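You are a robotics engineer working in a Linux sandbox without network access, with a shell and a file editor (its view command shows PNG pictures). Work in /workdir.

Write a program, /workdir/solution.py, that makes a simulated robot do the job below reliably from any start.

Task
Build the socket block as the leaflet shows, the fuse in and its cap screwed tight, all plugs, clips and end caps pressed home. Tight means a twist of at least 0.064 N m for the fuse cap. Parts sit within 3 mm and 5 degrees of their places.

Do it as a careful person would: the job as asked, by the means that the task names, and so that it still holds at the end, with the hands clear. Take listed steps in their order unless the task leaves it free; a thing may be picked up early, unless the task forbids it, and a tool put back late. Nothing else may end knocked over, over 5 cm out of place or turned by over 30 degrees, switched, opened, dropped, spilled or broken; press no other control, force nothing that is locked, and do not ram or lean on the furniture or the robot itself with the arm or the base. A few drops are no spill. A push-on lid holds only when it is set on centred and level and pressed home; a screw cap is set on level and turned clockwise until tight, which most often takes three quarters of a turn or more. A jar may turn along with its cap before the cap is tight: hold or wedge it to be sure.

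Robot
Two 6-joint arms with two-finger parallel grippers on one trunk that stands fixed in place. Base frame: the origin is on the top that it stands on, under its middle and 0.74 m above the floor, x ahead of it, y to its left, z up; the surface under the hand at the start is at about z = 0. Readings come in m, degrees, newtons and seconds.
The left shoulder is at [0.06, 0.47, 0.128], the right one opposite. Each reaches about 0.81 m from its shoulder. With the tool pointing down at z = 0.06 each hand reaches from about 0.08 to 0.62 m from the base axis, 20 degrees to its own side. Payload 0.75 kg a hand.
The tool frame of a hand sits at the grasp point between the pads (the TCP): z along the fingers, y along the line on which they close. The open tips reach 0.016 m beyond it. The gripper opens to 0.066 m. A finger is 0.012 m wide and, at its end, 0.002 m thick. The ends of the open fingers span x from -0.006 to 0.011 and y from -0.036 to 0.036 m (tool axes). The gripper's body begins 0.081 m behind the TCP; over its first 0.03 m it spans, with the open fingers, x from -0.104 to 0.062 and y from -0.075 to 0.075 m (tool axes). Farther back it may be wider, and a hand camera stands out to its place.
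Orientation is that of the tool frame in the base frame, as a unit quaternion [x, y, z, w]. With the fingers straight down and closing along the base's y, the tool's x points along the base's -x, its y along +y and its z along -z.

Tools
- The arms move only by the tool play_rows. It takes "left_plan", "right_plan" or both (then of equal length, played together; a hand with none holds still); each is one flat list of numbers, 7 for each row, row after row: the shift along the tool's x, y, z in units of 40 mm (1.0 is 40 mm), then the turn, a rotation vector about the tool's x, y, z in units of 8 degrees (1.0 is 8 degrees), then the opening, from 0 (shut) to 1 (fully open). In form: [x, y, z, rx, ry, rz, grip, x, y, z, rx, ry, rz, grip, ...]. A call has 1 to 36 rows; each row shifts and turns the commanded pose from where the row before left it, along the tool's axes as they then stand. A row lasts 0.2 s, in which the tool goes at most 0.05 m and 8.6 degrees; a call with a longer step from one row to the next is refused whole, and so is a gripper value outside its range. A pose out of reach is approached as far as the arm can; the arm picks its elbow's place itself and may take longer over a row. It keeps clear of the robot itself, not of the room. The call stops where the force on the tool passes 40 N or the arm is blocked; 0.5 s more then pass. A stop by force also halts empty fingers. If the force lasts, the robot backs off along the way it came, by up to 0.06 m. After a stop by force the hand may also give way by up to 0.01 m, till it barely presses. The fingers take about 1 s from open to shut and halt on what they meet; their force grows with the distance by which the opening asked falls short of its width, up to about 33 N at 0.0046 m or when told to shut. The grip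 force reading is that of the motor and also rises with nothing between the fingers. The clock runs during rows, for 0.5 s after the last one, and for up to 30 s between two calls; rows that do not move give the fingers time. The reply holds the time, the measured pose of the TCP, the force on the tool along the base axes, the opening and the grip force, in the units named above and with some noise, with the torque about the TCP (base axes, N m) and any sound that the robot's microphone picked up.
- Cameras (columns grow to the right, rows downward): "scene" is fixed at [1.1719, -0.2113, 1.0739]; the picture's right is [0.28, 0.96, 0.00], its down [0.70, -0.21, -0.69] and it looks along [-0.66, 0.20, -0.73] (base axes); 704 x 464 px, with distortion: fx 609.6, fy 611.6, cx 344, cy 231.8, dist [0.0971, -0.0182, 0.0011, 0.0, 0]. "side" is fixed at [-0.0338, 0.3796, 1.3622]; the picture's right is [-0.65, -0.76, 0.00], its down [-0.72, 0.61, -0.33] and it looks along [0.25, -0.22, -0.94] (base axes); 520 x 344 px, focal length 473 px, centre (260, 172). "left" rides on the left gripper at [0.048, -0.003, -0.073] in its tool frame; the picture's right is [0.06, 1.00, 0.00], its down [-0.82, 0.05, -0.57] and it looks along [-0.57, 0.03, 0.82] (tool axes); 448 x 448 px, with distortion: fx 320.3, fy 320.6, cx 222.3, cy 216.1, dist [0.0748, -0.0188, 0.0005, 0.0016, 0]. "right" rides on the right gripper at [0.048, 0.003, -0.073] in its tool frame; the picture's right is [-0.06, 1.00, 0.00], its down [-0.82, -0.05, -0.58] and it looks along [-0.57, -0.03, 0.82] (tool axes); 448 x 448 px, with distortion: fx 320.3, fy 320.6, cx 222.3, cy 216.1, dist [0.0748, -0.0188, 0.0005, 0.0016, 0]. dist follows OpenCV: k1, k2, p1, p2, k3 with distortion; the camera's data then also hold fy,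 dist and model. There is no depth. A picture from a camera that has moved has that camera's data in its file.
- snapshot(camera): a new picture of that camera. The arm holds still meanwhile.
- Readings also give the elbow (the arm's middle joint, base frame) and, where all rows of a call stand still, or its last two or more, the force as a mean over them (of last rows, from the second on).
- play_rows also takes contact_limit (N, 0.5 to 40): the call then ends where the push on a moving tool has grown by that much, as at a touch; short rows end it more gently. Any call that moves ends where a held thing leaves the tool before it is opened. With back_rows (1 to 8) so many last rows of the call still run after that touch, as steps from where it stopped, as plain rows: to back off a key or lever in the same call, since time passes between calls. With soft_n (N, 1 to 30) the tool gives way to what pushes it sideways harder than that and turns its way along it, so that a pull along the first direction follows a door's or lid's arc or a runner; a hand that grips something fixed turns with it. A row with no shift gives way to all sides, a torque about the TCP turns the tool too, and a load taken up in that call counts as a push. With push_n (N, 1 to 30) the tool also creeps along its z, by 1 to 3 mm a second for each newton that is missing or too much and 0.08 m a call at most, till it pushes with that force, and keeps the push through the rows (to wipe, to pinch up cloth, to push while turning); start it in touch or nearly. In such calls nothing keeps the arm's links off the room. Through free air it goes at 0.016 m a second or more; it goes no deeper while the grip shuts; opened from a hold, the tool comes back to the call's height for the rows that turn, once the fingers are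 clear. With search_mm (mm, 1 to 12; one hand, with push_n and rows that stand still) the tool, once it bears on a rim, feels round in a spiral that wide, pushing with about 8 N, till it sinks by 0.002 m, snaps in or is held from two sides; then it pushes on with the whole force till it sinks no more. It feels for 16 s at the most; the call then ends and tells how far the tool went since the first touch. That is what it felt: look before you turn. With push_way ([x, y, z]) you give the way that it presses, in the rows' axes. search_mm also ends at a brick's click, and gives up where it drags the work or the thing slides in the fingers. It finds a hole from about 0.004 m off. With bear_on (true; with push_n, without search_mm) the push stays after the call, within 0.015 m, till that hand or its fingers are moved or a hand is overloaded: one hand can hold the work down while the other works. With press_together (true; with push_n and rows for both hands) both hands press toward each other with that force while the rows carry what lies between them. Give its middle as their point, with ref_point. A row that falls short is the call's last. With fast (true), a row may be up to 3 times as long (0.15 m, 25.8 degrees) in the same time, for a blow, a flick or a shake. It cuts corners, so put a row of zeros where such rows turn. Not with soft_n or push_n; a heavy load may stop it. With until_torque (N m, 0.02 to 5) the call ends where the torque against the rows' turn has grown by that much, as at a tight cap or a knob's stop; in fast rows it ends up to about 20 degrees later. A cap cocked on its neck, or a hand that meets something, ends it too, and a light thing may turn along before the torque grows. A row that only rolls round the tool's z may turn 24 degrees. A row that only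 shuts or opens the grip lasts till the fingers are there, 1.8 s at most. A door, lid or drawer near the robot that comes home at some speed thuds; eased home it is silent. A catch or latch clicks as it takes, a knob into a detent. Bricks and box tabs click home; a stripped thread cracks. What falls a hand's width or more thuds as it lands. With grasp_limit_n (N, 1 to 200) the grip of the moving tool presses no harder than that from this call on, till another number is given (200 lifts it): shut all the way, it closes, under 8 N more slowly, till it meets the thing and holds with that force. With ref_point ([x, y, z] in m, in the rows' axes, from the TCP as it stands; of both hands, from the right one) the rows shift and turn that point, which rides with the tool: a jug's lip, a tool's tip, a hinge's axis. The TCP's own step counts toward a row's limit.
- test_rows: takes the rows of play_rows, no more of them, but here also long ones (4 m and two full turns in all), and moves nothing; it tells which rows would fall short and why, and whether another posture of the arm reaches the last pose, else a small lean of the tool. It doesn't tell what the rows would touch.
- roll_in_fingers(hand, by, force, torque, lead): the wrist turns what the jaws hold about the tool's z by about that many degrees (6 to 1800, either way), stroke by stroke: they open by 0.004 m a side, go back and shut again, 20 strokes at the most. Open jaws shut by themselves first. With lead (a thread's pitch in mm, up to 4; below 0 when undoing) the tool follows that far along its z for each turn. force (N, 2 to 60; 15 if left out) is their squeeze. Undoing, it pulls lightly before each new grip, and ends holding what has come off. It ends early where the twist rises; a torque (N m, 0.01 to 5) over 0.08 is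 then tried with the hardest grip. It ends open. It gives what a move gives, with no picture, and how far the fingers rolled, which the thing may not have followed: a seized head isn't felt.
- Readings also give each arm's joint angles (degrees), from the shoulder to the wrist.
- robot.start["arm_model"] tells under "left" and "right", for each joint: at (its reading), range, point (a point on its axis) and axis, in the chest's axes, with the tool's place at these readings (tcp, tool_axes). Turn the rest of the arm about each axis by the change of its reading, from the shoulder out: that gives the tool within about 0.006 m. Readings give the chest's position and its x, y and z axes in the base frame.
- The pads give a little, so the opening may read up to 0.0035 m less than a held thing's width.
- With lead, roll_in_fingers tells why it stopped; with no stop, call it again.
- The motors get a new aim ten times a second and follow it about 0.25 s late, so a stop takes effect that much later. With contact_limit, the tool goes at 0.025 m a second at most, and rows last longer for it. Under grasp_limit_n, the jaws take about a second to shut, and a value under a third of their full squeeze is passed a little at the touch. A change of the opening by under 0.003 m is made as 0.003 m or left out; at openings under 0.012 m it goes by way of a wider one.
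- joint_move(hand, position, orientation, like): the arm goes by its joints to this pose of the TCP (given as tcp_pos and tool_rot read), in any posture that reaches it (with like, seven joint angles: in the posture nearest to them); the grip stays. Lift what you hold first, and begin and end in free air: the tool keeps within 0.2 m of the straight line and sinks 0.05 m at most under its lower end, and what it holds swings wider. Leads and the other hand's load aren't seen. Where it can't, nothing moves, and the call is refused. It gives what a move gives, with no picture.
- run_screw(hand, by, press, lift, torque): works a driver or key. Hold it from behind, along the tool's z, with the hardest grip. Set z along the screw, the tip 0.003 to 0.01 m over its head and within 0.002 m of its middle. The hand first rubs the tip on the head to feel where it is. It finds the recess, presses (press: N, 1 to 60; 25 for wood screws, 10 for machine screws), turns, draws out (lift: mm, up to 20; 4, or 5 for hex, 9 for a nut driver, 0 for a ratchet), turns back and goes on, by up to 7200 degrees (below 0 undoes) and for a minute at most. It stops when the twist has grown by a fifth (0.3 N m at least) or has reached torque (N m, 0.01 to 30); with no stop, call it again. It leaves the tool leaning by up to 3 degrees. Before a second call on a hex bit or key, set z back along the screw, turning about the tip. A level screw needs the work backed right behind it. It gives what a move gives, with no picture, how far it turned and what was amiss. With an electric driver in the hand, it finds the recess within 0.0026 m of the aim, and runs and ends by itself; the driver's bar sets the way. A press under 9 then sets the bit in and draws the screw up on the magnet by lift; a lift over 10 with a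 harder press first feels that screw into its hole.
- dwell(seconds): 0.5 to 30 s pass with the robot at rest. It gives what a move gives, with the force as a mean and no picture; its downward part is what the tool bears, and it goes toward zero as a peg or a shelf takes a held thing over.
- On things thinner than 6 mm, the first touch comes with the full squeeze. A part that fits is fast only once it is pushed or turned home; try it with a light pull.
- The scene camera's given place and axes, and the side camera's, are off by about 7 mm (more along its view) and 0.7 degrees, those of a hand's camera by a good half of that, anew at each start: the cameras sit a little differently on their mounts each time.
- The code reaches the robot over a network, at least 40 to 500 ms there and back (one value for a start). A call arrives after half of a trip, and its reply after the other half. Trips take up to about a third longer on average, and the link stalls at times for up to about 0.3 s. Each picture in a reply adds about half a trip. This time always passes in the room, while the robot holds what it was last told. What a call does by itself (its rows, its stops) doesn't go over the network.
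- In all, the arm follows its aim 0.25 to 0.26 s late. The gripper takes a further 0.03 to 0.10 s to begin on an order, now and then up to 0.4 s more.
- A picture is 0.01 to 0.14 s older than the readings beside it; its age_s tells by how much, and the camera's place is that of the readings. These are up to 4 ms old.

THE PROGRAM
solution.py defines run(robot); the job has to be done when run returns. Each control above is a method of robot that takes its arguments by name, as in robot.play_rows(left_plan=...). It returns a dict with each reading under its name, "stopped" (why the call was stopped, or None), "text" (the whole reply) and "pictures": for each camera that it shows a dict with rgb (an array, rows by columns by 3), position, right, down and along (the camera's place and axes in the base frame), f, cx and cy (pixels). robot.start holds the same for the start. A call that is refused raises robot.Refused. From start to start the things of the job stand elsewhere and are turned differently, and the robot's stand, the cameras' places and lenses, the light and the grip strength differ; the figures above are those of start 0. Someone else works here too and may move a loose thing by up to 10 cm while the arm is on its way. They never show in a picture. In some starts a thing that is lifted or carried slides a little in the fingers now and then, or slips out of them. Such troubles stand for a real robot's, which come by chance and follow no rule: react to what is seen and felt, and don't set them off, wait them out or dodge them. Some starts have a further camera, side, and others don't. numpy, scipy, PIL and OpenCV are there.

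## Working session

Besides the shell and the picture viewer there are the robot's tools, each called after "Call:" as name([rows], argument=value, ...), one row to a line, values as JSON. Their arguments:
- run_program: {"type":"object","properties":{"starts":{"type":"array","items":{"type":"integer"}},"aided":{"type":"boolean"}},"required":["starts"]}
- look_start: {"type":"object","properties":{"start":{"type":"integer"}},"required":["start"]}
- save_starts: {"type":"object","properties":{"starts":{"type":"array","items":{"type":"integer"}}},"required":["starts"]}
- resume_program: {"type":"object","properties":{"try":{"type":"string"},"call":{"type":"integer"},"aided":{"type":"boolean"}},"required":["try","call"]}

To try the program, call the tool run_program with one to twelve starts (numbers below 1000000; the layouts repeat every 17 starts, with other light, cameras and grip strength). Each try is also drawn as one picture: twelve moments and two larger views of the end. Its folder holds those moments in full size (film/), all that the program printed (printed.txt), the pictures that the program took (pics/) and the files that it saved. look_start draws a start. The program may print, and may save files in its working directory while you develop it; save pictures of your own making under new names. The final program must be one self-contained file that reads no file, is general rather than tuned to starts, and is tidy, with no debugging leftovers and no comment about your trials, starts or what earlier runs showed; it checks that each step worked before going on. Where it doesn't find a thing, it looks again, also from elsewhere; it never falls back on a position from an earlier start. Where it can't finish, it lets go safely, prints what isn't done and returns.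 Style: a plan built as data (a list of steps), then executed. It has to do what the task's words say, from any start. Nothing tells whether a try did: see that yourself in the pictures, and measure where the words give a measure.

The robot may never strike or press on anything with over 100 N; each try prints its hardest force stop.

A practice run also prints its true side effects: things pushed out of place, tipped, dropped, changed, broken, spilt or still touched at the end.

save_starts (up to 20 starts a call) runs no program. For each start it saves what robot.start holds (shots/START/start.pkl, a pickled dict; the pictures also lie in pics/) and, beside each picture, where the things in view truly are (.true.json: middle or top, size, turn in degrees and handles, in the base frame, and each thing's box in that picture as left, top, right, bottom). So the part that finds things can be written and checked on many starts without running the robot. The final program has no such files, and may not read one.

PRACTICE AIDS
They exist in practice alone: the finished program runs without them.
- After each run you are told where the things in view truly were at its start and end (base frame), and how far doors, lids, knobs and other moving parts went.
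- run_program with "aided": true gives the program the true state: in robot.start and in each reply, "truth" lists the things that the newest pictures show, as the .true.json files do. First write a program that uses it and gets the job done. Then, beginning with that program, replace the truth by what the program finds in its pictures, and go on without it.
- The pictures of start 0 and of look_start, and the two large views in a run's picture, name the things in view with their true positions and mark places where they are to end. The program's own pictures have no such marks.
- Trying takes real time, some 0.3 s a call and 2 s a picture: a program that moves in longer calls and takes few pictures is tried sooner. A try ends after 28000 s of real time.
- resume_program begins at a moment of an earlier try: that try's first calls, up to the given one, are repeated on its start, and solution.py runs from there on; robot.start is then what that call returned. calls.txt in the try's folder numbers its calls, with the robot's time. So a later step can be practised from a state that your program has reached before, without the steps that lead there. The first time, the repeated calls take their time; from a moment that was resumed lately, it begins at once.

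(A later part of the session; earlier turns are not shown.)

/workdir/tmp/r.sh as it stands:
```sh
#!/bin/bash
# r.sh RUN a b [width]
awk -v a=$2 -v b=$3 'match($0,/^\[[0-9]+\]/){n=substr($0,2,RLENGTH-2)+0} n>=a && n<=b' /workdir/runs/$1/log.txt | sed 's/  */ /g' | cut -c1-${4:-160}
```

```bash
cd /workdir; cat src/j_hands.py
```

```text
# ---------------------------------------------------------------- handling parts

SNUG = spread(0.8, 0.8, 0.5, 0.7, 0.7, 1.2)
PAD_GIVE = 0.7
HELD, SLID = spread(1.2, 0.6, 1.0, 0.4, 1.2, 0.4), spread(4, 0.6, 4, 0.5, 8, 0.5)
# Where a fit of a grasp starts: its spread, its penalty, and its shifts and its pitch in the tool's frame.
GRIP_GUESSES = [(HELD, 0, x, 0, 0) for x in (0, 2, -2)] + [(SLID, 4, *start) for start in (
    (0, 0, 0), (4, 0, 0), (-4, 0, 0), (0, 5, 0), (0, -4, 0), (0, 0, 12), (0, 0, -12))]
# The ways in which a part may have slid or swivelled farther than that.
ASKEW = [shift(x, 0, z) for x, z in ((0, 10), (0, 17), (9, 0), (-9, 0), (8, 9), (-8, 9))] + [
    shift(PAD_MIDDLE, 0, 10) @ turn(EY, pitch) @ shift(-PAD_MIDDLE, 0, -10) for pitch in (-80, -60, -40, -25, 25, 40, 60, 80)]


class Hands(Cell):
    """Finds, takes, passes and leaves parts."""

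    def watcher(self, point):
        return self.arms[int(point[1] < self.calibration.base[1, 3])]

    def circle(self, point, distance, asides):
        """Yields a growing list of pictures of a place, taken from these sides."""
        arm = self.watcher(point)
        self.park(arm.partner)
        bearing = heading(apply(self.calibration.base, arm.chain.shoulder) - point)
        views = []
        for aside in asides:
            view = self.look(arm, point, distance, bearing + aside)
            if view is not None:
                views.append(self.develop(self.locate(view)))
                yield views

    def look_round(self, point, distance, asides):
        views = list(self.circle(point, distance, asides))
        return views[-1] if views else []

    def evidence(self, part, views):
        """What the pictures say of a part, and what may hide it."""
        known = self.bodies([part])
        return [Evidence(view, part.kind.colour, known) for view in views], [*known, (BOARD, np.eye(4)), (RAIL, self.rail)]

    def confirm(self, part, edges=0.65):
        """Looks closely at where a loose part should be; returns whether it is there, with that share of its edges if in doubt."""
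        found = None
        for views in self.circle(part.T[:3, 3], 190, (-50, 50, 150, -130)):
            if len(views) > 1:
                evidences, blockers = self.evidence(part, views)
                T = nearby(part.kind, part.T, evidences, blockers)
                found = identify(part.kind, T, evidences, blockers, np.minimum(part.leads, 1.3 * SURE))
                if found.quality < 1.9:
                    other = search(part.kind, views, self.bodies([part]))
                    found = other if other and other.quality > found.quality + 0.1 else found
                log("confirm", part.name, gap(found.T, part.T), found)
                if found.quality < 1.2 or found.quality > 1.9 and is_sure(found.leads):
                    break
        shots("confirm", views, [(part.kind.shape, found.T)])
        if found is None or found.quality < (1.45 if found.edges > edges else 1.9):
            return False
        part.T, part.leads = found.T, found.leads
        return True

    def observe(self, part):
        """Brings the pose of a loose part up to date, and searches for it if it is gone."""
        if part.T is not None:
            if self.confirm(part):
                return
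            part.lose(part.T)
        if part.last is not None:
            self.seek(part, self.look_round(part.last * (1, 1, 0), 330, (-70, 70, 180)))
            log("wide look", part.name, part.T is not None)
            if part.T is not None and self.confirm(part):
                return
        self.find_loose()
        if part.T is None or not self.confirm(part, 0.4):
            raise Trouble(f"the {part.name} is nowhere to be seen")

    def find_loose(self):
        """Surveys the table for all that is not in its place yet; a fuse that nobody has touched is left in its holder."""
        loose = [part for part in self.parts if not part.placed and part.T is not FUSE_STORED]
        for part in loose:
            part.T, part.leads = None, 0 * part.leads
        self.find_all(loose, self.survey())

    def carry(self, arm, T):
        """Takes the part in the hand to a pose through free air."""
        self.travel(arm, arm.solve(T @ arm.held.grasp))

    def fit_in_hand(self, part, P, tool, views, guesses=GRIP_GUESSES):
        """The merit and the node of the best pose near P for a part between the fingers of the tool."""
        pad, into_world = (tool @ PAD)[:3, 3], np.kron(np.eye(2), tool[:3, :3])
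        blockers, rated = self.bodies([part]), []
        for cov, penalty, x, z, pitch in guesses:
            start = tool @ moved(inv(tool) @ P, np.array([x, 0, z, 0, pitch, 0]))
            node = Node(start, carried(into_world @ cov @ into_world.T, pad, P[:3, 3]), P)
            fit([(view, Node(view.pose), part.kind.shape, node) for view in views], (10, 7, 4, 2) if penalty else (6, 4, 3, 2), blockers)
            error = gap(node.T, P)
            merit = node.support - 0.4 * node.expected - 0.5 * error @ node.info @ error - penalty
            if part.kind.mark is not None:
                merit += 60 * sum(mark_contrast(part.kind, node.T, view, blockers) for view in views)
            rated.append((merit, node))
        return max(rated, key=lambda pair: pair[0])

    def fit_ways(self, arm, P, tool, views):
        """Fits near P each way round that the jaws' width and earlier pictures leave in doubt; returns the best fit and its leads."""
        part, kind = arm.held, arm.held.kind
        misfit = np.abs([width_of(kind, R.T @ part.grasp[:3, :3]) - PAD_GIVE - arm.width for R in kind.lookalikes])
        leads = part.leads + 7 * np.maximum(misfit - misfit.min() - 0.3, 0)
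        fits = [self.fit_in_hand(part, P @ pose(R), tool, views) if lead < leads.min() + SURE else None
                for R, lead in zip(kind.lookalikes, leads)]
        best, leads = weigh(kind, np.array([(pair or fits[leads.argmin()])[0] for pair in fits]) - leads)
        return fits[best], leads

    def inspect(self, arm, views, exact=False):
        """Fits the grasp to pictures, the first from the hand's own camera.

        Unless it is to be exact, a grasp is only changed where the part has clearly slid.
        """
        part, kind = arm.held, arm.held.kind
        tool = views[0].pose @ inv(arm.mount)
        P = tool @ inv(part.grasp)
        (merit, node), leads = self.fit_ways(arm, P, tool, views)
        if node.share < 0.62:
            evidences = self.evidence(part, views)[0]
            fits = [(merit + 4, node), *(self.fit_in_hand(part, tool @ S @ inv(tool) @ P, tool, views, GRIP_GUESSES[3:8]) for S in ASKEW)]
            likeliest = max(fits, key=lambda pair: pair[0] + 0.04 * sum(e.cover(kind.shape, pair[1].T)[0] for e in evidences))[1]
            if likeliest is not node:
                (_, node), leads = self.fit_ways(arm, likeliest.T, tool, views)
        part.leads = leads
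        change = gap(node.T, P)
        if exact or max(norm(change[:3]), norm(change[3:])) > 3:
            part.grasp = inv(node.T) @ (arm.tool if exact else tool)
        log("inspect", len(views), part.name, gap(inv(tool) @ node.T, inv(tool) @ P), f"share {node.share:.2f} of {node.expected:.0f}", f"lead {np.min(part.leads[1:], initial=99):.0f}", f"width {arm.width:.1f}", *[getattr(v, "node", "") for v in views])
        shots("inspect", views, [(kind.shape, node.T)])

    def check_grasp(self, arm):
        """Raises if the hand's camera shows that the part has slid in the fingers."""
        part, grasp, view = arm.held, arm.held.grasp, arm.snap()
        view.pose = arm.tool @ arm.mount
        self.inspect(arm, [self.develop(view)])
        if part.grasp is not grasp:
            raise Slip(f"the {part.name} has slid in the {arm.hand} hand")

    def watch(self, arm):
        """Pictures of the part in this hand from its own camera and, where it finds a place, from the other.

        The lines of sight should cross squarely; at a rod, which shows little but its sides, they should do so as seen from above.
        """
        other, shape, P, half = arm.partner, arm.held.kind.shape, arm.load, arm.held.kind.half
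        flatten = (1, 1, half[2] < 3 * half[0])
        own = unit((P[:3, 3] - (arm.tool @ arm.mount)[:3, 3]) * flatten)
        blockers, rated = [(shape, P), (Hand(arm.width), arm.tool), *self.bodies([arm.held])], []
        for distance in (190, 260, 330):
            for q in self.sights(other, P[:3, 3] - 10 * EZ, distance, (10, 22, 34, 46, 58))[0]:
                eye = (other.place(q) @ other.mount)[:3, 3]
                points, weight, _ = shape.facing(apply(inv(P), eye))
                shown = weight @ ~hidden(apply(P, points), eye, blockers) / weight.sum()
                rated.append((0.5 * posture_cost(q) + 3 * (own @ unit((P[:3, 3] - eye) * flatten)) ** 2 - 4 * shown + distance / 100, q))
        side = self.look_from(other, [q for _, q in sorted(rated, key=lambda pair: pair[0])])
        sides = [] if side is None else [self.develop(self.locate(side))]
        return [self.glance(arm), *sides]

    def glance(self, arm):
        return self.develop(self.locate(arm.snap()))

    def sweep_for(self, arm, part, T, width):
        """How far beyond the part's sides the fingers had best open at this pose of the tool."""
        solids = self.obstacles(arm, [part])
        for sweep in (7.0, 5.5, 4.0, 3.2):
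            if room_of(T[None], np.array([width]), sweep, solids, False)[0] > 0.45 * sweep:
                return min(sweep, (OPEN - width) / 2)
        return NARROW

    def close_on(self, arm, part, P, grasp, sweep):
        """Slips the open fingers over a part at pose P and shuts them; returns the grasp."""
        T, width = P @ grasp, width_of(part.kind, grasp)
        body = apply(inv(grasp), part.kind.skin)
        reach = max(TIP + 3 - body[np.abs(body[:, 0] - PAD_MIDDLE) < 12, 2].min(), 6)
        mouth, past = T @ shift(z=-reach), T @ shift(z=min(8 - reach, 0))
        arm.follow(arm.line(mouth, 20))
        if arm.settle(mouth, min(0.3 * sweep, 1.0), slack=1 + 2 * np.abs(T[:3, 2])) and arm.ease(past, 2.2) and arm.ease(T, 1.0):
            arm.settle(T, 2.5, 3)
        error = gap(T, arm.tool)
        log("at grasp", part.name, error, "sweep", sweep, f"width {arm.width:.1f}")
        if norm(error[:3]) < 3.5:
            arm.grip(0)
            log("closed", f"{arm.width:.1f} of {width:.1f}", gap(T, arm.tool))
            if -3.5 < arm.width - width < min(0.1 * width, 2.5):
                return pinched(part.kind, inv(P) @ arm.tool)
            if part.T is not None and arm.width < 0.75 * width:
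                part.lose(P)
            arm.grip(width + 2 * sweep)
        part.failures.append(grasp)
        self.withdraw(arm)
        raise Trouble(f"the {arm.hand} hand did not get the {part.name}")

    def withdraw(self, arm, distance=45):
        arm.follow(arm.line(arm.tool @ shift(z=-distance), 12))

    def take(self, arm, part, grasp):
        """Shuts the fingers on a resting part."""
        self.park(arm.partner)
        T, width = part.T @ grasp, gape(part.kind, grasp)
        sweep = self.sweep_for(arm, part, T, width)
        arm.opening = max(width + 2 * sweep, 12.5)
        self.travel(arm, next(q for q in (arm.solve(T @ shift(z=-back)) for back in (55, 45, 35, 0)) if not np.isnan(q).any()), 2)
        view = self.glance(arm)
        found = Sighting(part.kind, part.T, *self.evidence(part, [view]), cov=SNUG)
        log("before grasp", part.name, gap(found.T, part.T), found, view.node)
        shots("before", [view], [(part.kind.shape, found.T)])
        if found.quality < 1.0 and found.edges < 0.68 and found.node.expected > 12:
            raise Trouble(f"the {part.name} is no longer where it was")
        part.grasp = self.close_on(arm, part, found.T, grasp, sweep)
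        part.last, part.T, arm.held = part.T[:3, 3], None, part

    def pick(self, arm, part, grasp):
        self.take(arm, part, grasp)
        for rise in (max(25, 75 - apply(arm.load, part.kind.skin)[:, 2].min()), part.kind.tip + 22):
            if not np.isnan(arm.solve(shift(z=rise) @ arm.tool)).any():
                break
        arm.follow(arm.line(shift(z=rise) @ arm.tool, 10), 1)
        self.inspect(arm, [self.glance(arm)])

    def release(self, arm):
        """Opens the fingers and draws them off the part."""
        part = arm.held
        part.T = arm.load
        arm.grip(arm.width + 1 + 2 * self.sweep_for(arm, part, arm.tool, width_of(part.kind, part.grasp)))
        arm.held = None
        self.withdraw(arm)

    def lower(self, arm, T, height=12):
        """Sets the part in the hand down at a pose."""
        self.carry(arm, shift(z=height + 18) @ T)
        self.inspect(arm, [self.glance(arm)])
        T = T @ arm.held.grasp
        arm.follow(arm.line(shift(z=2.5) @ T, 12))
        arm.settle(shift(z=2.5) @ T, 0.6, slack=(1, 1, 2.5))
        for force in (0, 2, 4):
            if force == 0 or gap(arm.tool, T)[2] > 0.5:
                arm.follow(arm.line(shift(z=-0.5) @ T), force=-force * EZ)
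        log("lowered", arm.held.name, gap(arm.tool, T))

    def put(self, arm, T):
        part = arm.held
        self.park(arm.partner)
        self.lower(arm, T)
        self.release(arm)
        flat = resting(part.kind, part.T)
        part.T = part.T if flat is None else flat

    def meet(self, holder, place, T):
        """Brings the held part to a place in the air, and the other tool to the pose T in the part's frame."""
        other = holder.partner
        self.park(other)
        self.carry(holder, place)
        self.inspect(holder, [self.glance(holder)])
        self.travel(other, other.solve(holder.load @ T), 2)
        return self.glance(other)

    def hand_over(self, giver, grasp, place):
        taker, part = giver.partner, giver.held
        width = width_of(part.kind, grasp)
        taker.opening = min(width + 2 * (NARROW + 2), OPEN)
        view = self.meet(giver, place, grasp @ shift(z=-60))
        expected = giver.load
        offsets = (np.zeros(3), *3 * view.pose[:3, :2].T, *-3 * view.pose[:3, :2].T)
        tries = [Node(shift(*offset) @ expected, spread(2, 2, 2, 1.2, 1.2, 1.2), expected) for offset in offsets]
        for node in tries:
            fit([(view, Node(view.pose), part.kind.shape, node)], (6, 4, 3, 2))
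        seen = max(tries, key=lambda n: n.support - 0.4 * n.expected - norm(gap(n.T, expected)[:3]))
        log("hand over", part.name, gap(seen.T, expected), f"share {seen.share:.2f} of {seen.expected:.0f}", view.node, [round(float(n.share), 2) for n in tries])
        shots("pass", [view], [(part.kind.shape, seen.T)])
        correction = inv(expected) @ seen.T if seen.share > 0.45 else np.eye(4)
        self.close_on(taker, part, expected @ correction, grasp, NARROW + 2)
        grasp = pinched(part.kind, inv(giver.load @ correction) @ taker.tool)
        giver.grip(giver.width + 1 + 2 * (NARROW + 1))
        part.grasp, giver.held, taker.held = grasp, None, part
        self.withdraw(giver, 55)
        self.park(giver)
        self.inspect(taker, [self.glance(taker)])

    def holder(self, part):
        return next((arm for arm in self.arms if arm.held is part), None)

    def set_aside(self, arm):
        """Puts the part in the hand down as it hangs, on a free place of the table."""
        part, solids = arm.held, self.obstacles()
        self.park(arm.partner)
        height = arm.load[2, 3] - apply(arm.load, part.kind.skin)[:, 2].min()
        places = np.array([pose(rot(EZ, yaw) @ arm.load[:3, :3], (x, y, height + level + 1)) for x, level in ((-160, 0), (-78, BOARD_TOP))
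                           for y in range(-300, 301, 50) for yaw in range(0, 360, 30)])
        q = arm.solve(places @ part.grasp)
        cost = posture_cost(q) + posture_cost(arm.solve(shift(z=30) @ places @ part.grasp)) + np.abs(places[:, 1, 3]) / 150
        cost += 0.2 * np.maximum(40 - clearance(places[:, :3, 3] + 30 * EZ, solids, 40), 0)
        for k in np.argsort(cost)[:60]:
            if np.isfinite(cost[k]) and self.room(arm, q[k], solids) > 0.5:
                self.lower(arm, places[k])
                self.release(arm)
                part.lose(part.T)
                return
        raise Trouble(f"no place to put the {part.name} down")

    def dislodge(self, part):
        """Gets a part out of a spot in which no hand can take it squarely."""
        cost, arm, grasp = Holds(self, part, slanting_grasps_of(part.kind), [part.T], CASUAL).direct()
        log("dislodge", part.name, cost, arm.hand)
        if not np.isfinite(cost):
            raise Trouble(f"no hand can take hold of the {part.name}")
        self.pick(arm, part, grasp)

    def fetch(self, part, goals, needs, later=None):
        """Gets the part into a hand in which it can go to one of the goals; returns that arm and that goal."""
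        for _ in range(9):
            if self.holder(part) is None:
                self.observe(part)
            moves = Planner(self, part, goals, needs, later).plan()[1]
            log("plan", part.name, [(what, arm.hand, round(angle_between((T @ G)[:3, 2], -EZ))) for what, arm, G, T in moves])
            if not moves and self.holder(part):
                self.set_aside(self.holder(part))
                continue
            if not moves:
                self.dislodge(part)
                continue
            what, arm, grasp, T = moves[0]
            if what == "fit":
                self.park(arm.partner)
                return arm, T
            if what == "pick":
                self.pick(arm, part, grasp)
            elif what == "put":
                self.put(arm, T)
            else:
                self.hand_over(arm, grasp, T)
        raise Trouble(f"the {part.name} does not come to lie right in a hand")
```

```bash
cd /workdir; sed -n 275,285p src/k_job.py; grep -an "=== step 1[0-2]" runs/034_start79/log.txt; tmp/r.sh 034_start79 1090 1260 170 | head -150
```

```text
        if not (arm.sounds - heard)["snap"]:
            self.inspect(arm, [self.glance(a) for a in (arm, arm.partner) if not a.parked], exact=True)
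            log("seen", gap(arm.load, nearest(part.kind, self.home(step), arm.load)))
            if not self.is_in(step, arm.load):
                raise Trouble(f"the {part.name} does not go in")
        part.placed, part.retries = True, 0
        self.release(arm)
        part.fast = (arm.sounds - heard)["snap"] > (arm.sounds - heard)["pop"]

    def press(self, step):
        """A part is home when it was heard to snap in, or has stood a second push, and is seen upright and down."""
406:[904] === step 10 clip t 1933.7
441:[980] === step 11 clip t 2104.1
659:[1369] === step 12 outlet tester t 2652.9
[1090] feel 4 [ 1.19 -0.29 -0.24 -0.1 0.12 -0.07] [-8.1, -12.1, 5.4]
[1091] feel 7 [ 1.1 -0.39 -0.33 0.02 0.11 0.04] [6.6, 10.1, 12.1]
[1093] inspect 1 clip [-0.05 0.51 -0.42 -0.03 0.27 0.07] share 0.60 of 34 lead 20 width 16.8 
[1099] hover [0. 1.] [0.09 2.3 4.03 0.25 0.11 0.4 ]
[1100] feel 0 [ 0.18 0.52 -0.62 0.01 0. 0.15] [4.5, 8.9, 13.1]
[1101] feel 2 [ 0.29 0.61 -0.51 0.13 -0.1 -0.19] [0.2, -1.9, 11.5]
[1102] feel 4 [ 0.28 0.71 -0.51 0.13 -0.11 -0.08] [-7.9, -12.6, 6.7]
[1103] feel 7 [ 0.38 0.71 -0.51 0.13 -0.11 -0.08] [-5.1, -9.3, 9.0]
[1105] inspect 1 clip [-0.02 0.46 -0.37 -0.03 0.29 0.07] share 0.62 of 34 lead 20 width 16.8 
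[1107] hover [-0.8 0.8] [-0.83 0.61 1.57 -0.1 0.13 -0.07]
[1108] feel 0 [-0.42 1.41 -0.69 0.24 -0.11 -0.08] [4.1, 6.3, 7.0]
[1109] feel 2 [-0.32 1.41 -0.59 0.24 -0.22 -0.08] [0.9, 1.1, 11.2]
[1110] feel 4 [-0.33 1.42 -0.6 0.13 -0.11 0.38] [-7.1, -10.0, 7.3]
[1111] feel 7 [-0.33 1.41 -0.6 0.13 -0.22 0.03] [-0.1, -1.9, 8.1]
[1113] inspect 1 clip [-0. 0.47 -0.45 -0.03 0.36 0.07] share 0.63 of 34 lead 20 width 16.8 
[1117] BLOCKED right [ 1.46 1.37 2.08 0.33 -0.24 -0.15] [-7.9, -11.6, -0.9]
[1118] TROUBLE Trouble('the clip finds no way into its place') 
[1120] plan clip [('fit', 'right', 0)]
[1126] inspect 2 clip [-0.35 0.24 0.28 -0.04 0.3 0.07] share 0.74 of 64 lead 12 width 16.8 <cam 0.97/179 ok 1.5> <cam 0.89/211 ok 0.7>
[1134] hover [0. 0.] [ 0.31 -0.36 2.25 -0.04 -0.19 0.03]
[1135] feel 0 [-0.58 -1.35 -0.35 0.08 -0.08 0.02] [2.9, 4.1, 5.0]
[1136] feel 2 [-0.39 -0.94 -0.37 -0.15 0.04 0.14] [-9.3, -12.8, 2.5]
[1137] feel 4 [ 0.02 -0.55 -0.45 -0.04 -0.08 0.14] [-2.6, -4.0, 8.4]
[1138] feel 7 [ 0.24 -0.45 -0.44 0.08 0.15 -0.21] [-8.8, -14.0, 9.5]
[1140] inspect 1 clip [-0.1 0.28 -0.34 -0.04 0.28 0.07] share 0.64 of 34 lead 12 width 16.8 
[1143] hover [-0.2 0.4] [ 0.11 0.44 0.54 -0.15 -0.17 -0.31]
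[1144] feel 0 [ 0.22 1.34 0.89 0.19 -0.19 0.14] [2.5, 4.5, 2.6]
[1145] feel 2 [ 0.02 0.45 -0.45 -0.04 -0.07 0.03] [-0.3, -1.5, 2.5]
[1146] feel 4 [-0.09 0.26 -0.85 -0.04 -0.07 0.03] [6.6, 9.4, 12.4]
[1147] feel 7 [-0.07 0.05 -0.82 0.19 -0.19 -0.1 ] [5.0, 8.1, 16.7]
[1149] inspect 1 clip [-0.07 0.33 -0.35 -0.04 0.33 0.06] share 0.63 of 34 lead 12 width 16.8 
[1150] hover [-0.2 0.6] [-0.48 0.74 2.19 0.19 -0.19 -0.09]
[1151] feel 0 [-0.79 0.45 0.56 -0.04 -0.07 -0.09] [-3.3, -5.0, 1.4]
[1152] feel 2 [-0.39 0.95 -0.63 0.08 -0.18 -0.09] [-1.8, -0.3, 6.3]
[1153] feel 4 [-0.27 0.95 -0.61 0.19 -0.07 -0.09] [1.7, 1.2, 11.7]
[1154] feel 7 [-0.27 0.95 -0.61 0.19 -0.07 -0.21] [0.1, -1.0, 12.8]
[1156] inspect 1 clip [-0.07 0.26 -0.36 -0.04 0.36 0.06] share 0.62 of 35 lead 12 width 16.8 
[1159] hover [-0.8 -0.4] [-0.99 -0.45 2.25 -0.04 0.04 0.03]
[1160] feel 0 [ 0.13 -0.45 -0.35 -0.04 0.04 -0.09] [-1.0, -2.0, 7.1]
[1161] feel 2 [-0.07 -0.45 -0.54 0.08 0.04 -0.09] [10.0, 12.8, 3.9]
[1162] feel 4 [-0.07 -0.55 -0.44 0.08 -0.08 -0.09] [2.6, 2.0, 5.7]
[1163] feel 7 [-0.07 -0.65 -0.43 0.19 -0.19 -0.1 ] [8.2, 10.4, 16.4]
[1165] inspect 1 clip [-0.16 0.25 -0.38 -0.05 0.36 0.09] share 0.66 of 34 lead 12 width 16.8 
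[1171] hover [0.8 0.4] [ 1.85 1.32 4.1 0.19 -0.07 -0.3 ]
[1172] feel 0 [ 1.54 0.84 -0.73 0.08 -0.08 -0.09] [3.9, 4.2, 12.6]
[1173] feel 2 [ 1.43 0.85 -0.73 0.08 -0.08 0.14] [3.9, 4.9, 6.9]
[1174] feel 4 [ 1.44 0.84 -0.72 0.19 -0.2 0.02] [4.0, 4.0, 9.7]
[1175] feel 7 [ 1.45 0.74 -0.7 0.31 -0.2 0.02] [-3.4, -6.3, 11.9]
[1177] inspect 1 clip [-0.1 0.26 -0.38 -0.04 0.36 0.07] share 0.65 of 34 lead 12 width 16.8 
[1181] hover [-1. 0.] [-1.37 0.05 2.68 0.19 0.04 -0.09]
[1182] feel 0 [ 0.13 0.45 0.48 0.19 -0.19 0.14] [1.0, 1.4, 3.9]
[1183] feel 2 [-0.49 -0.14 -0.74 0.08 -0.19 0.13] [7.5, 9.3, 11.3]
[1184] feel 4 [-0.59 -0.15 -0.64 0.08 -0.19 0.02] [-3.6, -5.8, 9.8]
[1185] feel 7 [-0.57 -0.14 -0.62 0.19 -0.08 0.02] [-4.4, -8.2, 11.7]
[1187] inspect 1 clip [-0.08 0.26 -0.41 -0.04 0.38 0.07] share 0.65 of 34 lead 12 width 16.8 
[1190] hover [ 1. -0.2] [ 1.44 -0.37 2.47 0.08 0.03 0.04]
[1191] feel 0 [ 2.03 0.04 -0.74 0.08 -0.31 0.02] [0.6, 0.7, 6.1]
[1192] feel 2 [ 2.03 0.04 -0.74 0.08 -0.31 0.02] [1.4, 1.0, 7.2]
[1193] feel 4 [ 2.05 0.04 -0.72 0.19 -0.2 0.02] [2.5, 1.6, 8.9]
[1194] feel 7 [ 2.05 -0.06 -0.72 0.19 -0.09 0.02] [5.4, 4.8, 15.8]
[1196] inspect 1 clip [-0.14 0.29 -0.4 -0.05 0.41 0.09] share 0.67 of 34 lead 12 width 16.8 
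[1199] hover [0.6 0.6] [ 0.93 0.33 2.27 0.08 -0.08 0.04]
[1200] feel 0 [ 0.23 -1.05 -0.54 0.08 -0.08 0.02] [2.5, 3.8, 8.7]
[1201] feel 2 [ 0.33 -0.95 -0.54 0.08 -0.08 0.02] [-5.5, -10.3, 2.8]
[1202] feel 4 [ 0.41 -0.75 -0.58 -0.27 0.04 -0.08] [-7.8, -13.6, 4.8]
[1203] feel 7 [ 0.44 -0.25 -0.82 0.19 -0.08 -0.21] [5.1, 6.8, 17.2]
[1205] inspect 1 clip [-0.14 0.45 -0.42 -0.02 0.13 0.05] share 0.53 of 33 lead 12 width 16.5 
[1208] hover [-1.2 0.2] [-1.38 -0.26 2.57 0.08 0.05 -0.31]
[1209] feel 0 [-0.57 -1.65 -1.05 0.07 -0.08 -0.22] [2.3, 2.9, 11.3]
[1210] feel 2 [-0.59 -1.55 -0.97 -0.04 -0.19 -0.1 ] [-6.2, -11.0, 4.0]
[1211] feel 4 [-0.49 -1.44 -0.96 -0.04 -0.19 0.13] [-3.9, -8.0, 5.2]
[1212] feel 7 [-0.49 -1.54 -1.07 -0.04 -0.19 0.13] [5.2, 6.5, 15.9]
[1214] inspect 1 clip [-0.38 0.41 -0.24 -0.03 0.05 0.07] share 0.48 of 34 lead 12 width 16.5 
[1217] hover [-1.2 0.4] [-0.99 0.65 0.86 -0.04 -0.07 -0.08]
[1218] feel 0 [-2.29 -0.73 -0.87 -0.15 0.28 -0.09] [3.9, 6.3, 1.0]
[1219] feel 2 [-2.29 -0.73 -0.95 -0.04 0.16 -0.1 ] [2.4, 5.1, 13.9]
[1220] feel 4 [-1.98 -0.53 -0.84 0.08 0.16 -0.1 ] [-10.5, -13.2, 5.5]
[1221] feel 7 [-1.88 -0.53 -0.84 0.08 0.16 -0.1 ] [-2.6, -4.0, 10.7]
[1223] inspect 1 clip [ 0.04 0.68 1.54 -0.03 -6.24 0.09] share 0.61 of 34 lead 12 width 16.5 
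[1223] TROUBLE Slip('the clip has slid in the right hand') 
[1225] plan clip [('fit', 'right', 6)]
[1231] inspect 2 clip [-0.4 0.43 -1.1 -0.1 7.83 0.03] share 0.68 of 76 lead 12 width 16.5 <cam 0.97/180 ok 2.0> <cam 0.84/321 ok 0.9>
[1239] hover [0. 0.] [-0.04 -0.18 0.39 -0.07 0.04 0.04]
[1240] feel 0 [-0.54 -1.38 -1.33 -0.07 0.04 -0.09] [4.9, 6.9, 7.6]
[1241] feel 2 [-0.14 -0.88 -1.32 -0.07 0.04 -0.09] [-8.7, -13.3, 4.8]
[1242] feel 4 [ 0.17 -0.28 -1.19 0.16 -0.08 -0.1 ] [-1.4, -0.6, 11.0]
[1243] feel 7 [ 0.27 -0.18 -1.09 0.16 -0.08 -0.1 ] [-6.8, -10.2, 6.9]
[1245] inspect 1 clip [-0.33 -0.19 -0.28 -0.02 0.02 0.05] share 0.54 of 36 lead 12 width 16.5 
[1250] hover [-0.4 0.2] [-1.05 0.21 1.7 0.04 -0.07 -0.08]
[1251] feel 0 [-1.25 -0.38 -1. 0.04 -0.07 -0.21] [2.0, 3.5, 8.7]
[1252] feel 2 [-1.15 -0.27 -0.9 0.05 0.03 0.25] [-6.5, -8.8, 4.7]
[1253] feel 4 [-1.05 -0.27 -1. 0.04 -0.08 0.02] [-2.4, -3.7, 10.0]
[1254] feel 7 [-0.84 -0.07 -1. 0.05 0.15 0.02] [-8.9, -11.3, 9.1]
[1256] inspect 1 clip [-0.32 -0.15 -0.45 -0.01 0.15 0.03] share 0.52 of 36 lead 12 width 16.5 
[1259] hover [0.2 0.6] [0.26 0.91 1.91 0.05 0.04 0.04]
[1260] feel 0 [-0.43 0.12 -1.38 0.16 0.04 -0.1 ] [2.5, 1.7, 4.1]
```

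```bash
cd /workdir; tmp/r.sh 034_start79 980 1090 190 | grep -av "feel [024]" | head -80; echo ...; tmp/r.sh 034_start79 1260 1370 190 | grep -av "feel [024]"; grep -n "clip" src/c_models.py
```

```text
[980] measure clip [ 0.36 0.01 0.33 -0.82 -0.17 -0.01] edges 0.85/76 at [47.18 75.21 28.55] 89.9 rail [-0.82 0.72 0.03]
[980] RESULT clip True [ 0.18 0.21 0.65 -0.37 -0.09 -0.09]
[980] saved s10 {'snap': 3}
[980] === step 11 clip t 2104.1
[985] confirm clip [-0.04 -1.36 -0.49 13.61 3.08 -2.73] <fill 0.67 edges 0.94/109 q 2.54 lead 17>
[985] plan clip [('pick', 'right', 16), ('put', 'right', 15), ('pick', 'left', 0), ('pass', 'left', 39), ('fit', 'right', 0)]
[987] before grasp clip [-0.01 0.07 0.08 0.19 0.02 -0.07] <fill 0.64 edges 0.88/69 q 2.40 lead 0> <cam 0.96/49 ok 1.1>
[991] at grasp clip [ 0.2 0.33 -0.1 0.01 -0.23 -0.1 ] sweep 7.0 width 41.0
[992] closed 26.0 of 26.9 [-0.1 0.03 -0.4 0.01 -0.23 -0.1 ]
[994] inspect 1 clip [ 0.94 -0.38 0.08 -0.01 0.89 0.06] share 0.87 of 90 lead 17 width 26.0 <cam 0.88/30 ok 0.4>
[994] plan clip [('put', 'right', 15), ('pick', 'left', 0), ('pass', 'left', 39), ('fit', 'right', 0)]
[997] inspect 1 clip [ 1.11 -0.3 -0.27 0. 1.09 -0.12] share 0.80 of 91 lead 17 width 26.0 <cam 0.68/238 ok 1.4>
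[1004] lowered clip [-0.13 -0.67 0.93 -0.14 0.06 -0.31]
[1011] confirm clip [-1.32 -1.18 0.03 0. -0.01 -0.37] <fill 0.78 edges 0.89/120 q 2.55 lead 20>
[1011] plan clip [('pick', 'left', 0), ('pass', 'left', 39), ('fit', 'right', 0)]
[1014] before grasp clip [ 0. -0.17 0.06 0.07 0.13 0.08] <fill 0.72 edges 0.94/77 q 2.61 lead 0> <cam 0.55/207 ok 0.8>
[1018] at grasp clip [ 0.57 -0.49 -0.52 0.2 -0.03 -0.25] sweep 7.0 width 35.9
[1019] closed 21.3 of 21.7 [ 1.58 -2.53 3.73 -0.69 -0.29 -0.25]
[1021] inspect 1 clip [ 0.56 0.08 -0.66 0.06 -1.16 -0.05] share 0.83 of 78 lead 20 width 21.3 <cam 0.57/143 ok 0.8>
[1021] plan clip [('pass', 'left', 36), ('fit', 'right', 0)]
[1023] inspect 1 clip [-0.35 0.12 0.18 0.1 8.25 -0. ] share 0.90 of 74 lead 20 width 21.3 <cam 0.91/363 ok 1.0>
[1025] hand over clip [ 1.36 -0.09 0.28 0.08 -0.03 -0. ] share 0.84 of 31 <cam 0.89/170 ok 0.7> [0.84, 0.84, 0.85, 0.85, 0.62]
[1028] at grasp clip [ 0.12 -0.06 -0.7 -0.06 0.25 0.06] sweep 4.5 width 27.0
[1029] closed 17.0 of 17.6 [ 0.81 -1.08 0.99 0.07 0.03 -0.1 ]
[1034] inspect 1 clip [ 0.39 0.01 0.17 -0.03 -0.04 0.07] share 0.60 of 33 lead 20 width 17.0 <cam 0.92/184 ok 0.8>
[1034] plan clip [('fit', 'right', 0)]
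[1038] inspect 2 clip [ 0.29 0.2 0.21 -0.05 0.03 0.09] share 0.63 of 63 lead 20 width 17.0 <cam 0.96/183 ok 1.4> <cam 0.82/223 ok 1.3>
[1043] hover [0. 0.] [-0.34 0.01 1.05 -0.21 0.12 0.16]
[1047] feel 7 [-0.3 -1.09 -0.21 0.24 0. -0.09] [-3.0, -5.5, 9.7]
[1049] inspect 1 clip [-0.07 0.55 -0.23 -0.03 0.11 0.09] share 0.61 of 34 lead 20 width 17.0 
[1055] hover [0. 0.2] [ 1.6 -0.71 1.57 0.01 0. -0.18]
[1059] feel 7 [ 0.29 0.21 -0.41 0.13 -0.11 -0.08] [-5.1, -11.3, 8.3]
[1061] inspect 1 clip [ 0.04 0.52 -0.33 -0.03 0.19 0.07] share 0.58 of 34 lead 20 width 16.8 
[1067] hover [-0.4 0.2] [-0.02 -0.19 0.96 -0.1 0.12 -0.07]
[1071] feel 7 [-0. -0.09 -0.31 0.13 0.12 -0.19] [-0.6, -2.3, 13.0]
[1073] inspect 1 clip [-0.01 0.52 -0.46 -0.03 0.23 0.07] share 0.60 of 34 lead 20 width 16.8 
[1077] hover [-0.6 0.6] [-0.64 0.51 2.27 -0.1 0.01 0.05]
[1081] feel 7 [-0.62 0.11 -0.33 0.01 0.01 -0.19] [0.4, 0.2, 15.1]
[1083] inspect 1 clip [-0.05 0.48 -0.5 -0.03 0.32 0.07] share 0.61 of 34 lead 20 width 16.8 
[1087] hover [1. 0.] [ 1.39 -0.41 1.96 -0.1 0.01 -0.06]
...
[1263] feel 7 [-0.13 0.33 -1.6 0.05 0.15 -0.09] [1.1, 1.2, 15.6]
[1264] feel 10 [-0.23 0.22 -1.57 0.27 -0.19 -0.22] [6.0, 9.4, 19.6]
[1265] feel 13 [-0.23 0.32 -1.57 0.27 -0.19 -0.22] [-0.6, 0.2, 16.9]
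[1267] inspect 1 clip [-0.33 -0.18 -0.51 -0.02 0.18 0.03] share 0.55 of 36 lead 12 width 16.5 
[1271] hover [0.8 0.2] [ 0.57 0.1 1.5 0.04 -0.07 -0.19]
[1275] feel 7 [ 0.87 0.42 -1.68 0.16 -0.2 0.13] [5.7, 9.0, 9.3]
[1276] feel 10 [ 0.97 0.42 -1.6 0.05 -0.08 0.14] [-7.5, -10.2, 11.2]
[1277] feel 13 [ 0.97 0.32 -1.7 0.05 -0.08 0.14] [6.6, 11.1, 20.4]
[1279] inspect 1 clip [-0.36 -0.14 -0.29 -0.01 0.04 0.04] share 0.55 of 36 lead 12 width 16.5 
[1281] hover [ 0. -1.] [-0.05 -0.79 1.07 -0.18 0.15 0.16]
[1285] feel 7 [-0.43 -2.08 -1.33 -0.07 0.15 -0.21] [-0.9, -0.9, 14.2]
[1287] inspect 1 clip [-0.27 -0.2 -0.44 -0.01 0.16 0.03] share 0.54 of 36 lead 12 width 16.5 
[1290] hover [ 0.2 -0.8] [ 0.15 -0.89 2.38 -0.06 -0.08 0.27]
[1294] feel 7 [ 0.37 -1.38 -1.21 0.04 -0.08 -0.1 ] [0.4, 2.9, 15.5]
[1296] inspect 1 clip [-0.32 -0.13 -0.6 -0.02 0.12 0.04] share 0.55 of 36 lead 12 width 16.3 
[1300] hover [0. 1.] [ 0.18 0.6 2.61 0.05 0.27 -0.18]
[1304] feel 7 [-0.83 2.02 -1.24 0.38 -0.18 -0.33] [-3.1, -3.0, 10.5]
[1306] inspect 1 clip [-0.18 -0.13 -0.43 -0.01 0.28 0.03] share 0.52 of 36 lead 12 width 16.3 
[1308] hover [0.2 1. ] [ 0.16 1.01 0.91 0.05 -0.08 0.26]
[1312] feel 7 [ 0.15 0.42 -1.71 -0.07 -0.19 -0.09] [1.3, 0.0, 12.9]
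[1313] feel 10 [ 0.15 0.52 -1.81 -0.07 -0.19 -0.09] [5.3, 7.2, 18.4]
[1314] feel 13 [ 0.15 0.52 -1.8 0.05 -0.2 0.25] [-1.5, -0.9, 18.2]
[1316] inspect 1 clip [-0.39 -0.23 -0.42 -0.02 0.02 0.04] share 0.56 of 35 lead 12 width 16.5 
[1320] hover [-0.8 -0.6] [-0.85 -0.79 2.5 0.05 -0.08 0.15]
[1324] feel 7 [-0.02 0.12 -1.76 0.38 -0.2 -0.11] [-3.3, -6.0, 9.3]
[1325] feel 10 [-0.01 0.12 -1.76 0.39 -0.08 -0.11] [-5.0, -6.9, 11.4]
[1326] feel 13 [-0.02 0.02 -1.77 0.27 -0.08 -0.1 ] [4.6, 7.0, 19.5]
[1328] inspect 1 clip [-0.34 -0.19 -0.5 -0.02 0.05 0.04] share 0.54 of 36 lead 12 width 16.5 
[1332] hover [-0.8 -0.8] [-0.74 -0.89 2.7 0.05 0.04 -0.08]
[1336] feel 7 [-0.84 -1.37 -1.41 0.04 0.03 0.02] [6.5, 8.8, 14.3]
[1338] inspect 1 clip [-0.37 -0.17 -0.48 -0.01 0.15 0.02] share 0.52 of 36 lead 12 width 16.3 
[1338] TROUBLE Trouble('the clip finds no way into its place') 
[1340] plan clip [('fit', 'right', 2)]
[1346] inspect 2 clip [ 0.02 -0.21 -1.06 -0.04 0.16 0.07] share 0.66 of 67 lead 13 width 16.3 <cam 0.80/154 ok 1.3> <cam 0.83/278 ok 1.0>
[1351] hover [0. 0.] [ 0.28 0.19 2.24 0.07 -0.06 -0.19]
[1355] push 10 [-0.1 -0.09 2.33 0.06 0.05 0.01] [5.35 5.15 5.6 ] [0. 0.] bend 54
[1356] push 13 [ 0.03 -0.18 1.56 0.3 0.38 -0.22] [5.06 4.55 8.6 ] [0. 0.] bend 54
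[1357] push 17 [ 0.25 0.22 0.8 0.64 0.26 -0.46] [ 4.49 1.34 11.1 ] [0. 0.] bend 55
[1358] push 20 [ 0.15 0.32 0.7 0.64 0.27 -0.46] [10.8 10.7 17.5] [0. 0.] bend 55
[1359] HEARD snap
[1359] push 23 [ 0.37 1.03 -0.38 0.76 0.49 -0.46] [ 5.59 1.55 12.7 ] [0. 0.] bend 55
[1360] pressed clip {'snap': 1} [ 0.16 0.67 -0.42 0.87 0.49 -0.46]
[1369] measure clip [ 0.63 -0.89 1.02 0.38 -0.48 -0.3 ] edges 0.84/62 at [ 46.33 -75.04 28.51] 89.2 rail [0.34 0.91 0.08]
[1369] RESULT clip True [-0.67 -0.04 0.61 1.25 0. -0.89]
[1369] saved s11 {'snap': 4}
[1369] === step 12 outlet tester t 2652.9
171:def clip():
201:    "clip": clip(),
```

```bash
cd /workdir; sed -n 165,204p src/c_models.py; ls runs/034_start79/ | grep -a "v1[0-3][0-9][0-9]" | head -80 | tr '\n' ' '; cat tmp/m.py; cat tmp/pv.py
```

```text
    """A body with a box under it that goes into a slot; the box's tapered nose does not show in pictures."""
    x, y, length = tongue
    shape = body(half, radius).box((-x, -y, -half[2] - length), (x, y, -half[2]))
    return Kind(colour, half, shape, [HALF_TURN], length + nose, jaws=(0, 1, 2))


def clip():
    shape = body((8.7, 10.8, 9.7), 0.6, 1.5).rod(0, 0, -17.2, -9.7, 2.9, 1, (1, 0))
    for x in (-8.7, 8.7):
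        hole = [(x, -7.4, -6.1), (x, 7.4, -6.1), (x, 7.4, 6.1), (x, -7.4, 6.1)]
        for a, b in zip(hole, hole[1:] + hole[:1]):
            shape.edge(a, b, np.sign(x) * EX)
    return Kind("orange", (8.8, 10.85, 9.7), shape, [HALF_TURN], 7.5, jaws=(0, 1, 2))


def fuse_cap():
    shape = Shape(1.5).rod(0, 0, -9.2, 9.2, 10.45).circle(0, 0, -9.2, 7.4, -EZ)
    mouth = np.array([[rot(EZ, a) @ (radius, 0, -9.2) for a in range(0, 360, 45)] for radius in (9, 3)])
    return Kind("black", (10.45, 10.45, 9.2), shape, tip=10.0, is_round=True, mark=mouth)


KINDS = {
    "switch module": module("black", switch_top),
    "white outlet": module("white", outlet_top),
    "grey outlet": module("grey", outlet_top),
    "red outlet": module("red", outlet_top),
    "charger module": module("blue", charger_top),
    "data module": module("green", data_top),
    "end cap": tongued("black", (9, 28.8, 15.9), 2.6, (3.5, 14.9, 6.9)),
    "outlet tester": plug("yellow", (17.9, 16.1, 21), 3.4, mark=lopsided(np.array([(10, -1.5, 21), (10, 1.5, 21)]))),
    "plug timer": plug("cream", (21.1, 19.8, 17.1), 4.7, 13.7),
    "phone charger": plug("black", (15.9, 14.8, 18.8), 2.9),
    "white stick": tongued("white", (12.7, 5.2, 22.7), 1, (7, 1.8, 9), 0.3),
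    "purple stick": tongued("purple", (8.95, 4.55, 20), 2, (6, 2, 8.6), 0.6),
    "pink stick": tongued("pink", (11.8, 4.8, 16.8), 1, (6, 2.1, 8.6), 0.6),
    "teal stick": tongued("teal", (10.8, 7.75, 18.6), 1, (5.9, 3.9, 11.3), 1.4),
    "clip": clip(),
    "fuse cap": fuse_cap(),
    "fuse": Kind("metal", (3, 3, 16), Shape(1.5).rod(0, 0, -16, 16, 3).band(-9.8, 3).band(9.8, 3), [rot(EX, 180)], 21.2, is_round=True),
}
v1011_5_confirm.jpg v1011_6_confirm.jpg v1014_7_before.jpg v1021_8_inspect.jpg v1023_9_inspect.jpg v1025_0_pass.jpg v1034_1_inspect.jpg v1038_2_inspect.jpg v1038_3_inspect.jpg v1049_4_inspect.jpg v1061_5_inspect.jpg v1073_6_inspect.jpg v1083_7_inspect.jpg v1093_8_inspect.jpg v1105_9_inspect.jpg v1113_0_inspect.jpg v1126_1_inspect.jpg v1126_2_inspect.jpg v1140_3_inspect.jpg v1149_4_inspect.jpg v1156_5_inspect.jpg v1165_6_inspect.jpg v1177_7_inspect.jpg v1187_8_inspect.jpg v1196_9_inspect.jpg v1205_0_inspect.jpg v1214_1_inspect.jpg v1223_2_inspect.jpg v1231_3_inspect.jpg v1231_4_inspect.jpg v1245_5_inspect.jpg v1256_6_inspect.jpg v1267_7_inspect.jpg v1279_8_inspect.jpg v1287_9_inspect.jpg v1296_0_inspect.jpg v1306_1_inspect.jpg v1316_2_inspect.jpg v1328_3_inspect.jpg v1338_4_inspect.jpg v1346_5_inspect.jpg v1346_6_inspect.jpg v1369_7_measure.jpg v1369_8_measure.jpg v1374_0_measure.jpg v1374_9_measure.jpg v1378_1_confirm.jpg v1378_2_confirm.jpg v1380_3_before.jpg v1387_4_inspect.jpg v1390_5_inspect.jpg import sys,cv2,glob,numpy as np
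fs=[f for a in sys.argv[3:] for f in sorted(glob.glob(a))]; nc=int(sys.argv[1]); sz=int(sys.argv[2])
ims=[cv2.resize(cv2.imread(f),(sz,sz),interpolation=cv2.INTER_AREA) for f in fs]
for i,f in zip(ims,fs): cv2.putText(i,f.split('/')[-1][:-4],(4,14),0,0.45,(255,0,255),1)
while len(ims)%nc: ims.append(ims[0]*0)
cv2.imwrite('/workdir/tmp/a.png',np.vstack([np.hstack(ims[i:i+nc]) for i in range(0,len(ims),nc)]))
exec(open('/workdir/tmp/ld.py').read())
import re
LOGS=[]
def log(*a): LOGS.append(' '.join(map(str,a)))
shots=note=lambda *a,**k:None
Sighting.__repr__=lambda s:f'<fill {s.fill:.2f} edges {s.edges:.2f}/{s.node.expected:.0f} q {s.quality:.2f} lead {np.min(getattr(s,"leads",[0,0])[1:],initial=99):.0f}>'
Node.__repr__=lambda s:f'<cam {s.share:.2f}/{s.expected:.0f} {"ok" if getattr(s,"trusted",0) else "UNTRUSTED"}>'
class Run:
    def __init__(s,name):
        s.d='/workdir/runs/'+name+'/'
        calls=[int(l.split()[0]) for l in open(s.d+'calls.txt') if 'snapshot' in l]
        files=sorted((f for f in glob.glob(s.d+'pics/*.png') if not os.path.basename(f).startswith('000')),key=lambda f:int(os.path.basename(f).split('_')[0]))
        assert len(calls)==len(files),(len(calls),len(files))
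        s.pics=dict(zip(calls,files)); s.trace=pickle.load(open(s.d+'trace.pkl','rb')); s.log=open(s.d+'log.txt',errors='ignore').read().split('\n')
    def job(s,k): return load(s.d+f's{k}.pkl')
    def calls(s,pat): return [int(l[1:l.index(']')]) for l in s.log if re.search(pat,l) and l.startswith('[')]
    def view(s,job,call,locate=True,blocker=False):
        f=s.pics[call]; hand=f.split('_')[-1][:-4]; arm=job.arms[HANDS.index(hand)]
        p=json.load(open(f[:-4]+'.json')); p['rgb']=cv2.imread(f)[:,:,::-1]
        v=View(p); v.arm=arm; v.q=arm.chain.inverse(v.read@inv(arm.given_mount))
        for a in job.arms:
            ts=[t for t in s.trace if t['call']<call and t['hand']==a.hand]
            if ts: a.width=ts[-1]['w']; a.q=ts[-1]['q']
        arm.q=v.q; v.opening=arm.width; v.mask_fingers(arm.mount,arm.width)
        if blocker: v.blockers=[(Hand(arm.partner.width),arm.partner.tool)]
        return job.develop(job.locate(v)) if locate else v
```

```bash
cd /workdir; d=runs/034_start79; python3 tmp/m.py 3 448 $d/v1038_* $d/v1126_1* $d/v1126_2* $d/v1346_*
```

```text
(no output)
```

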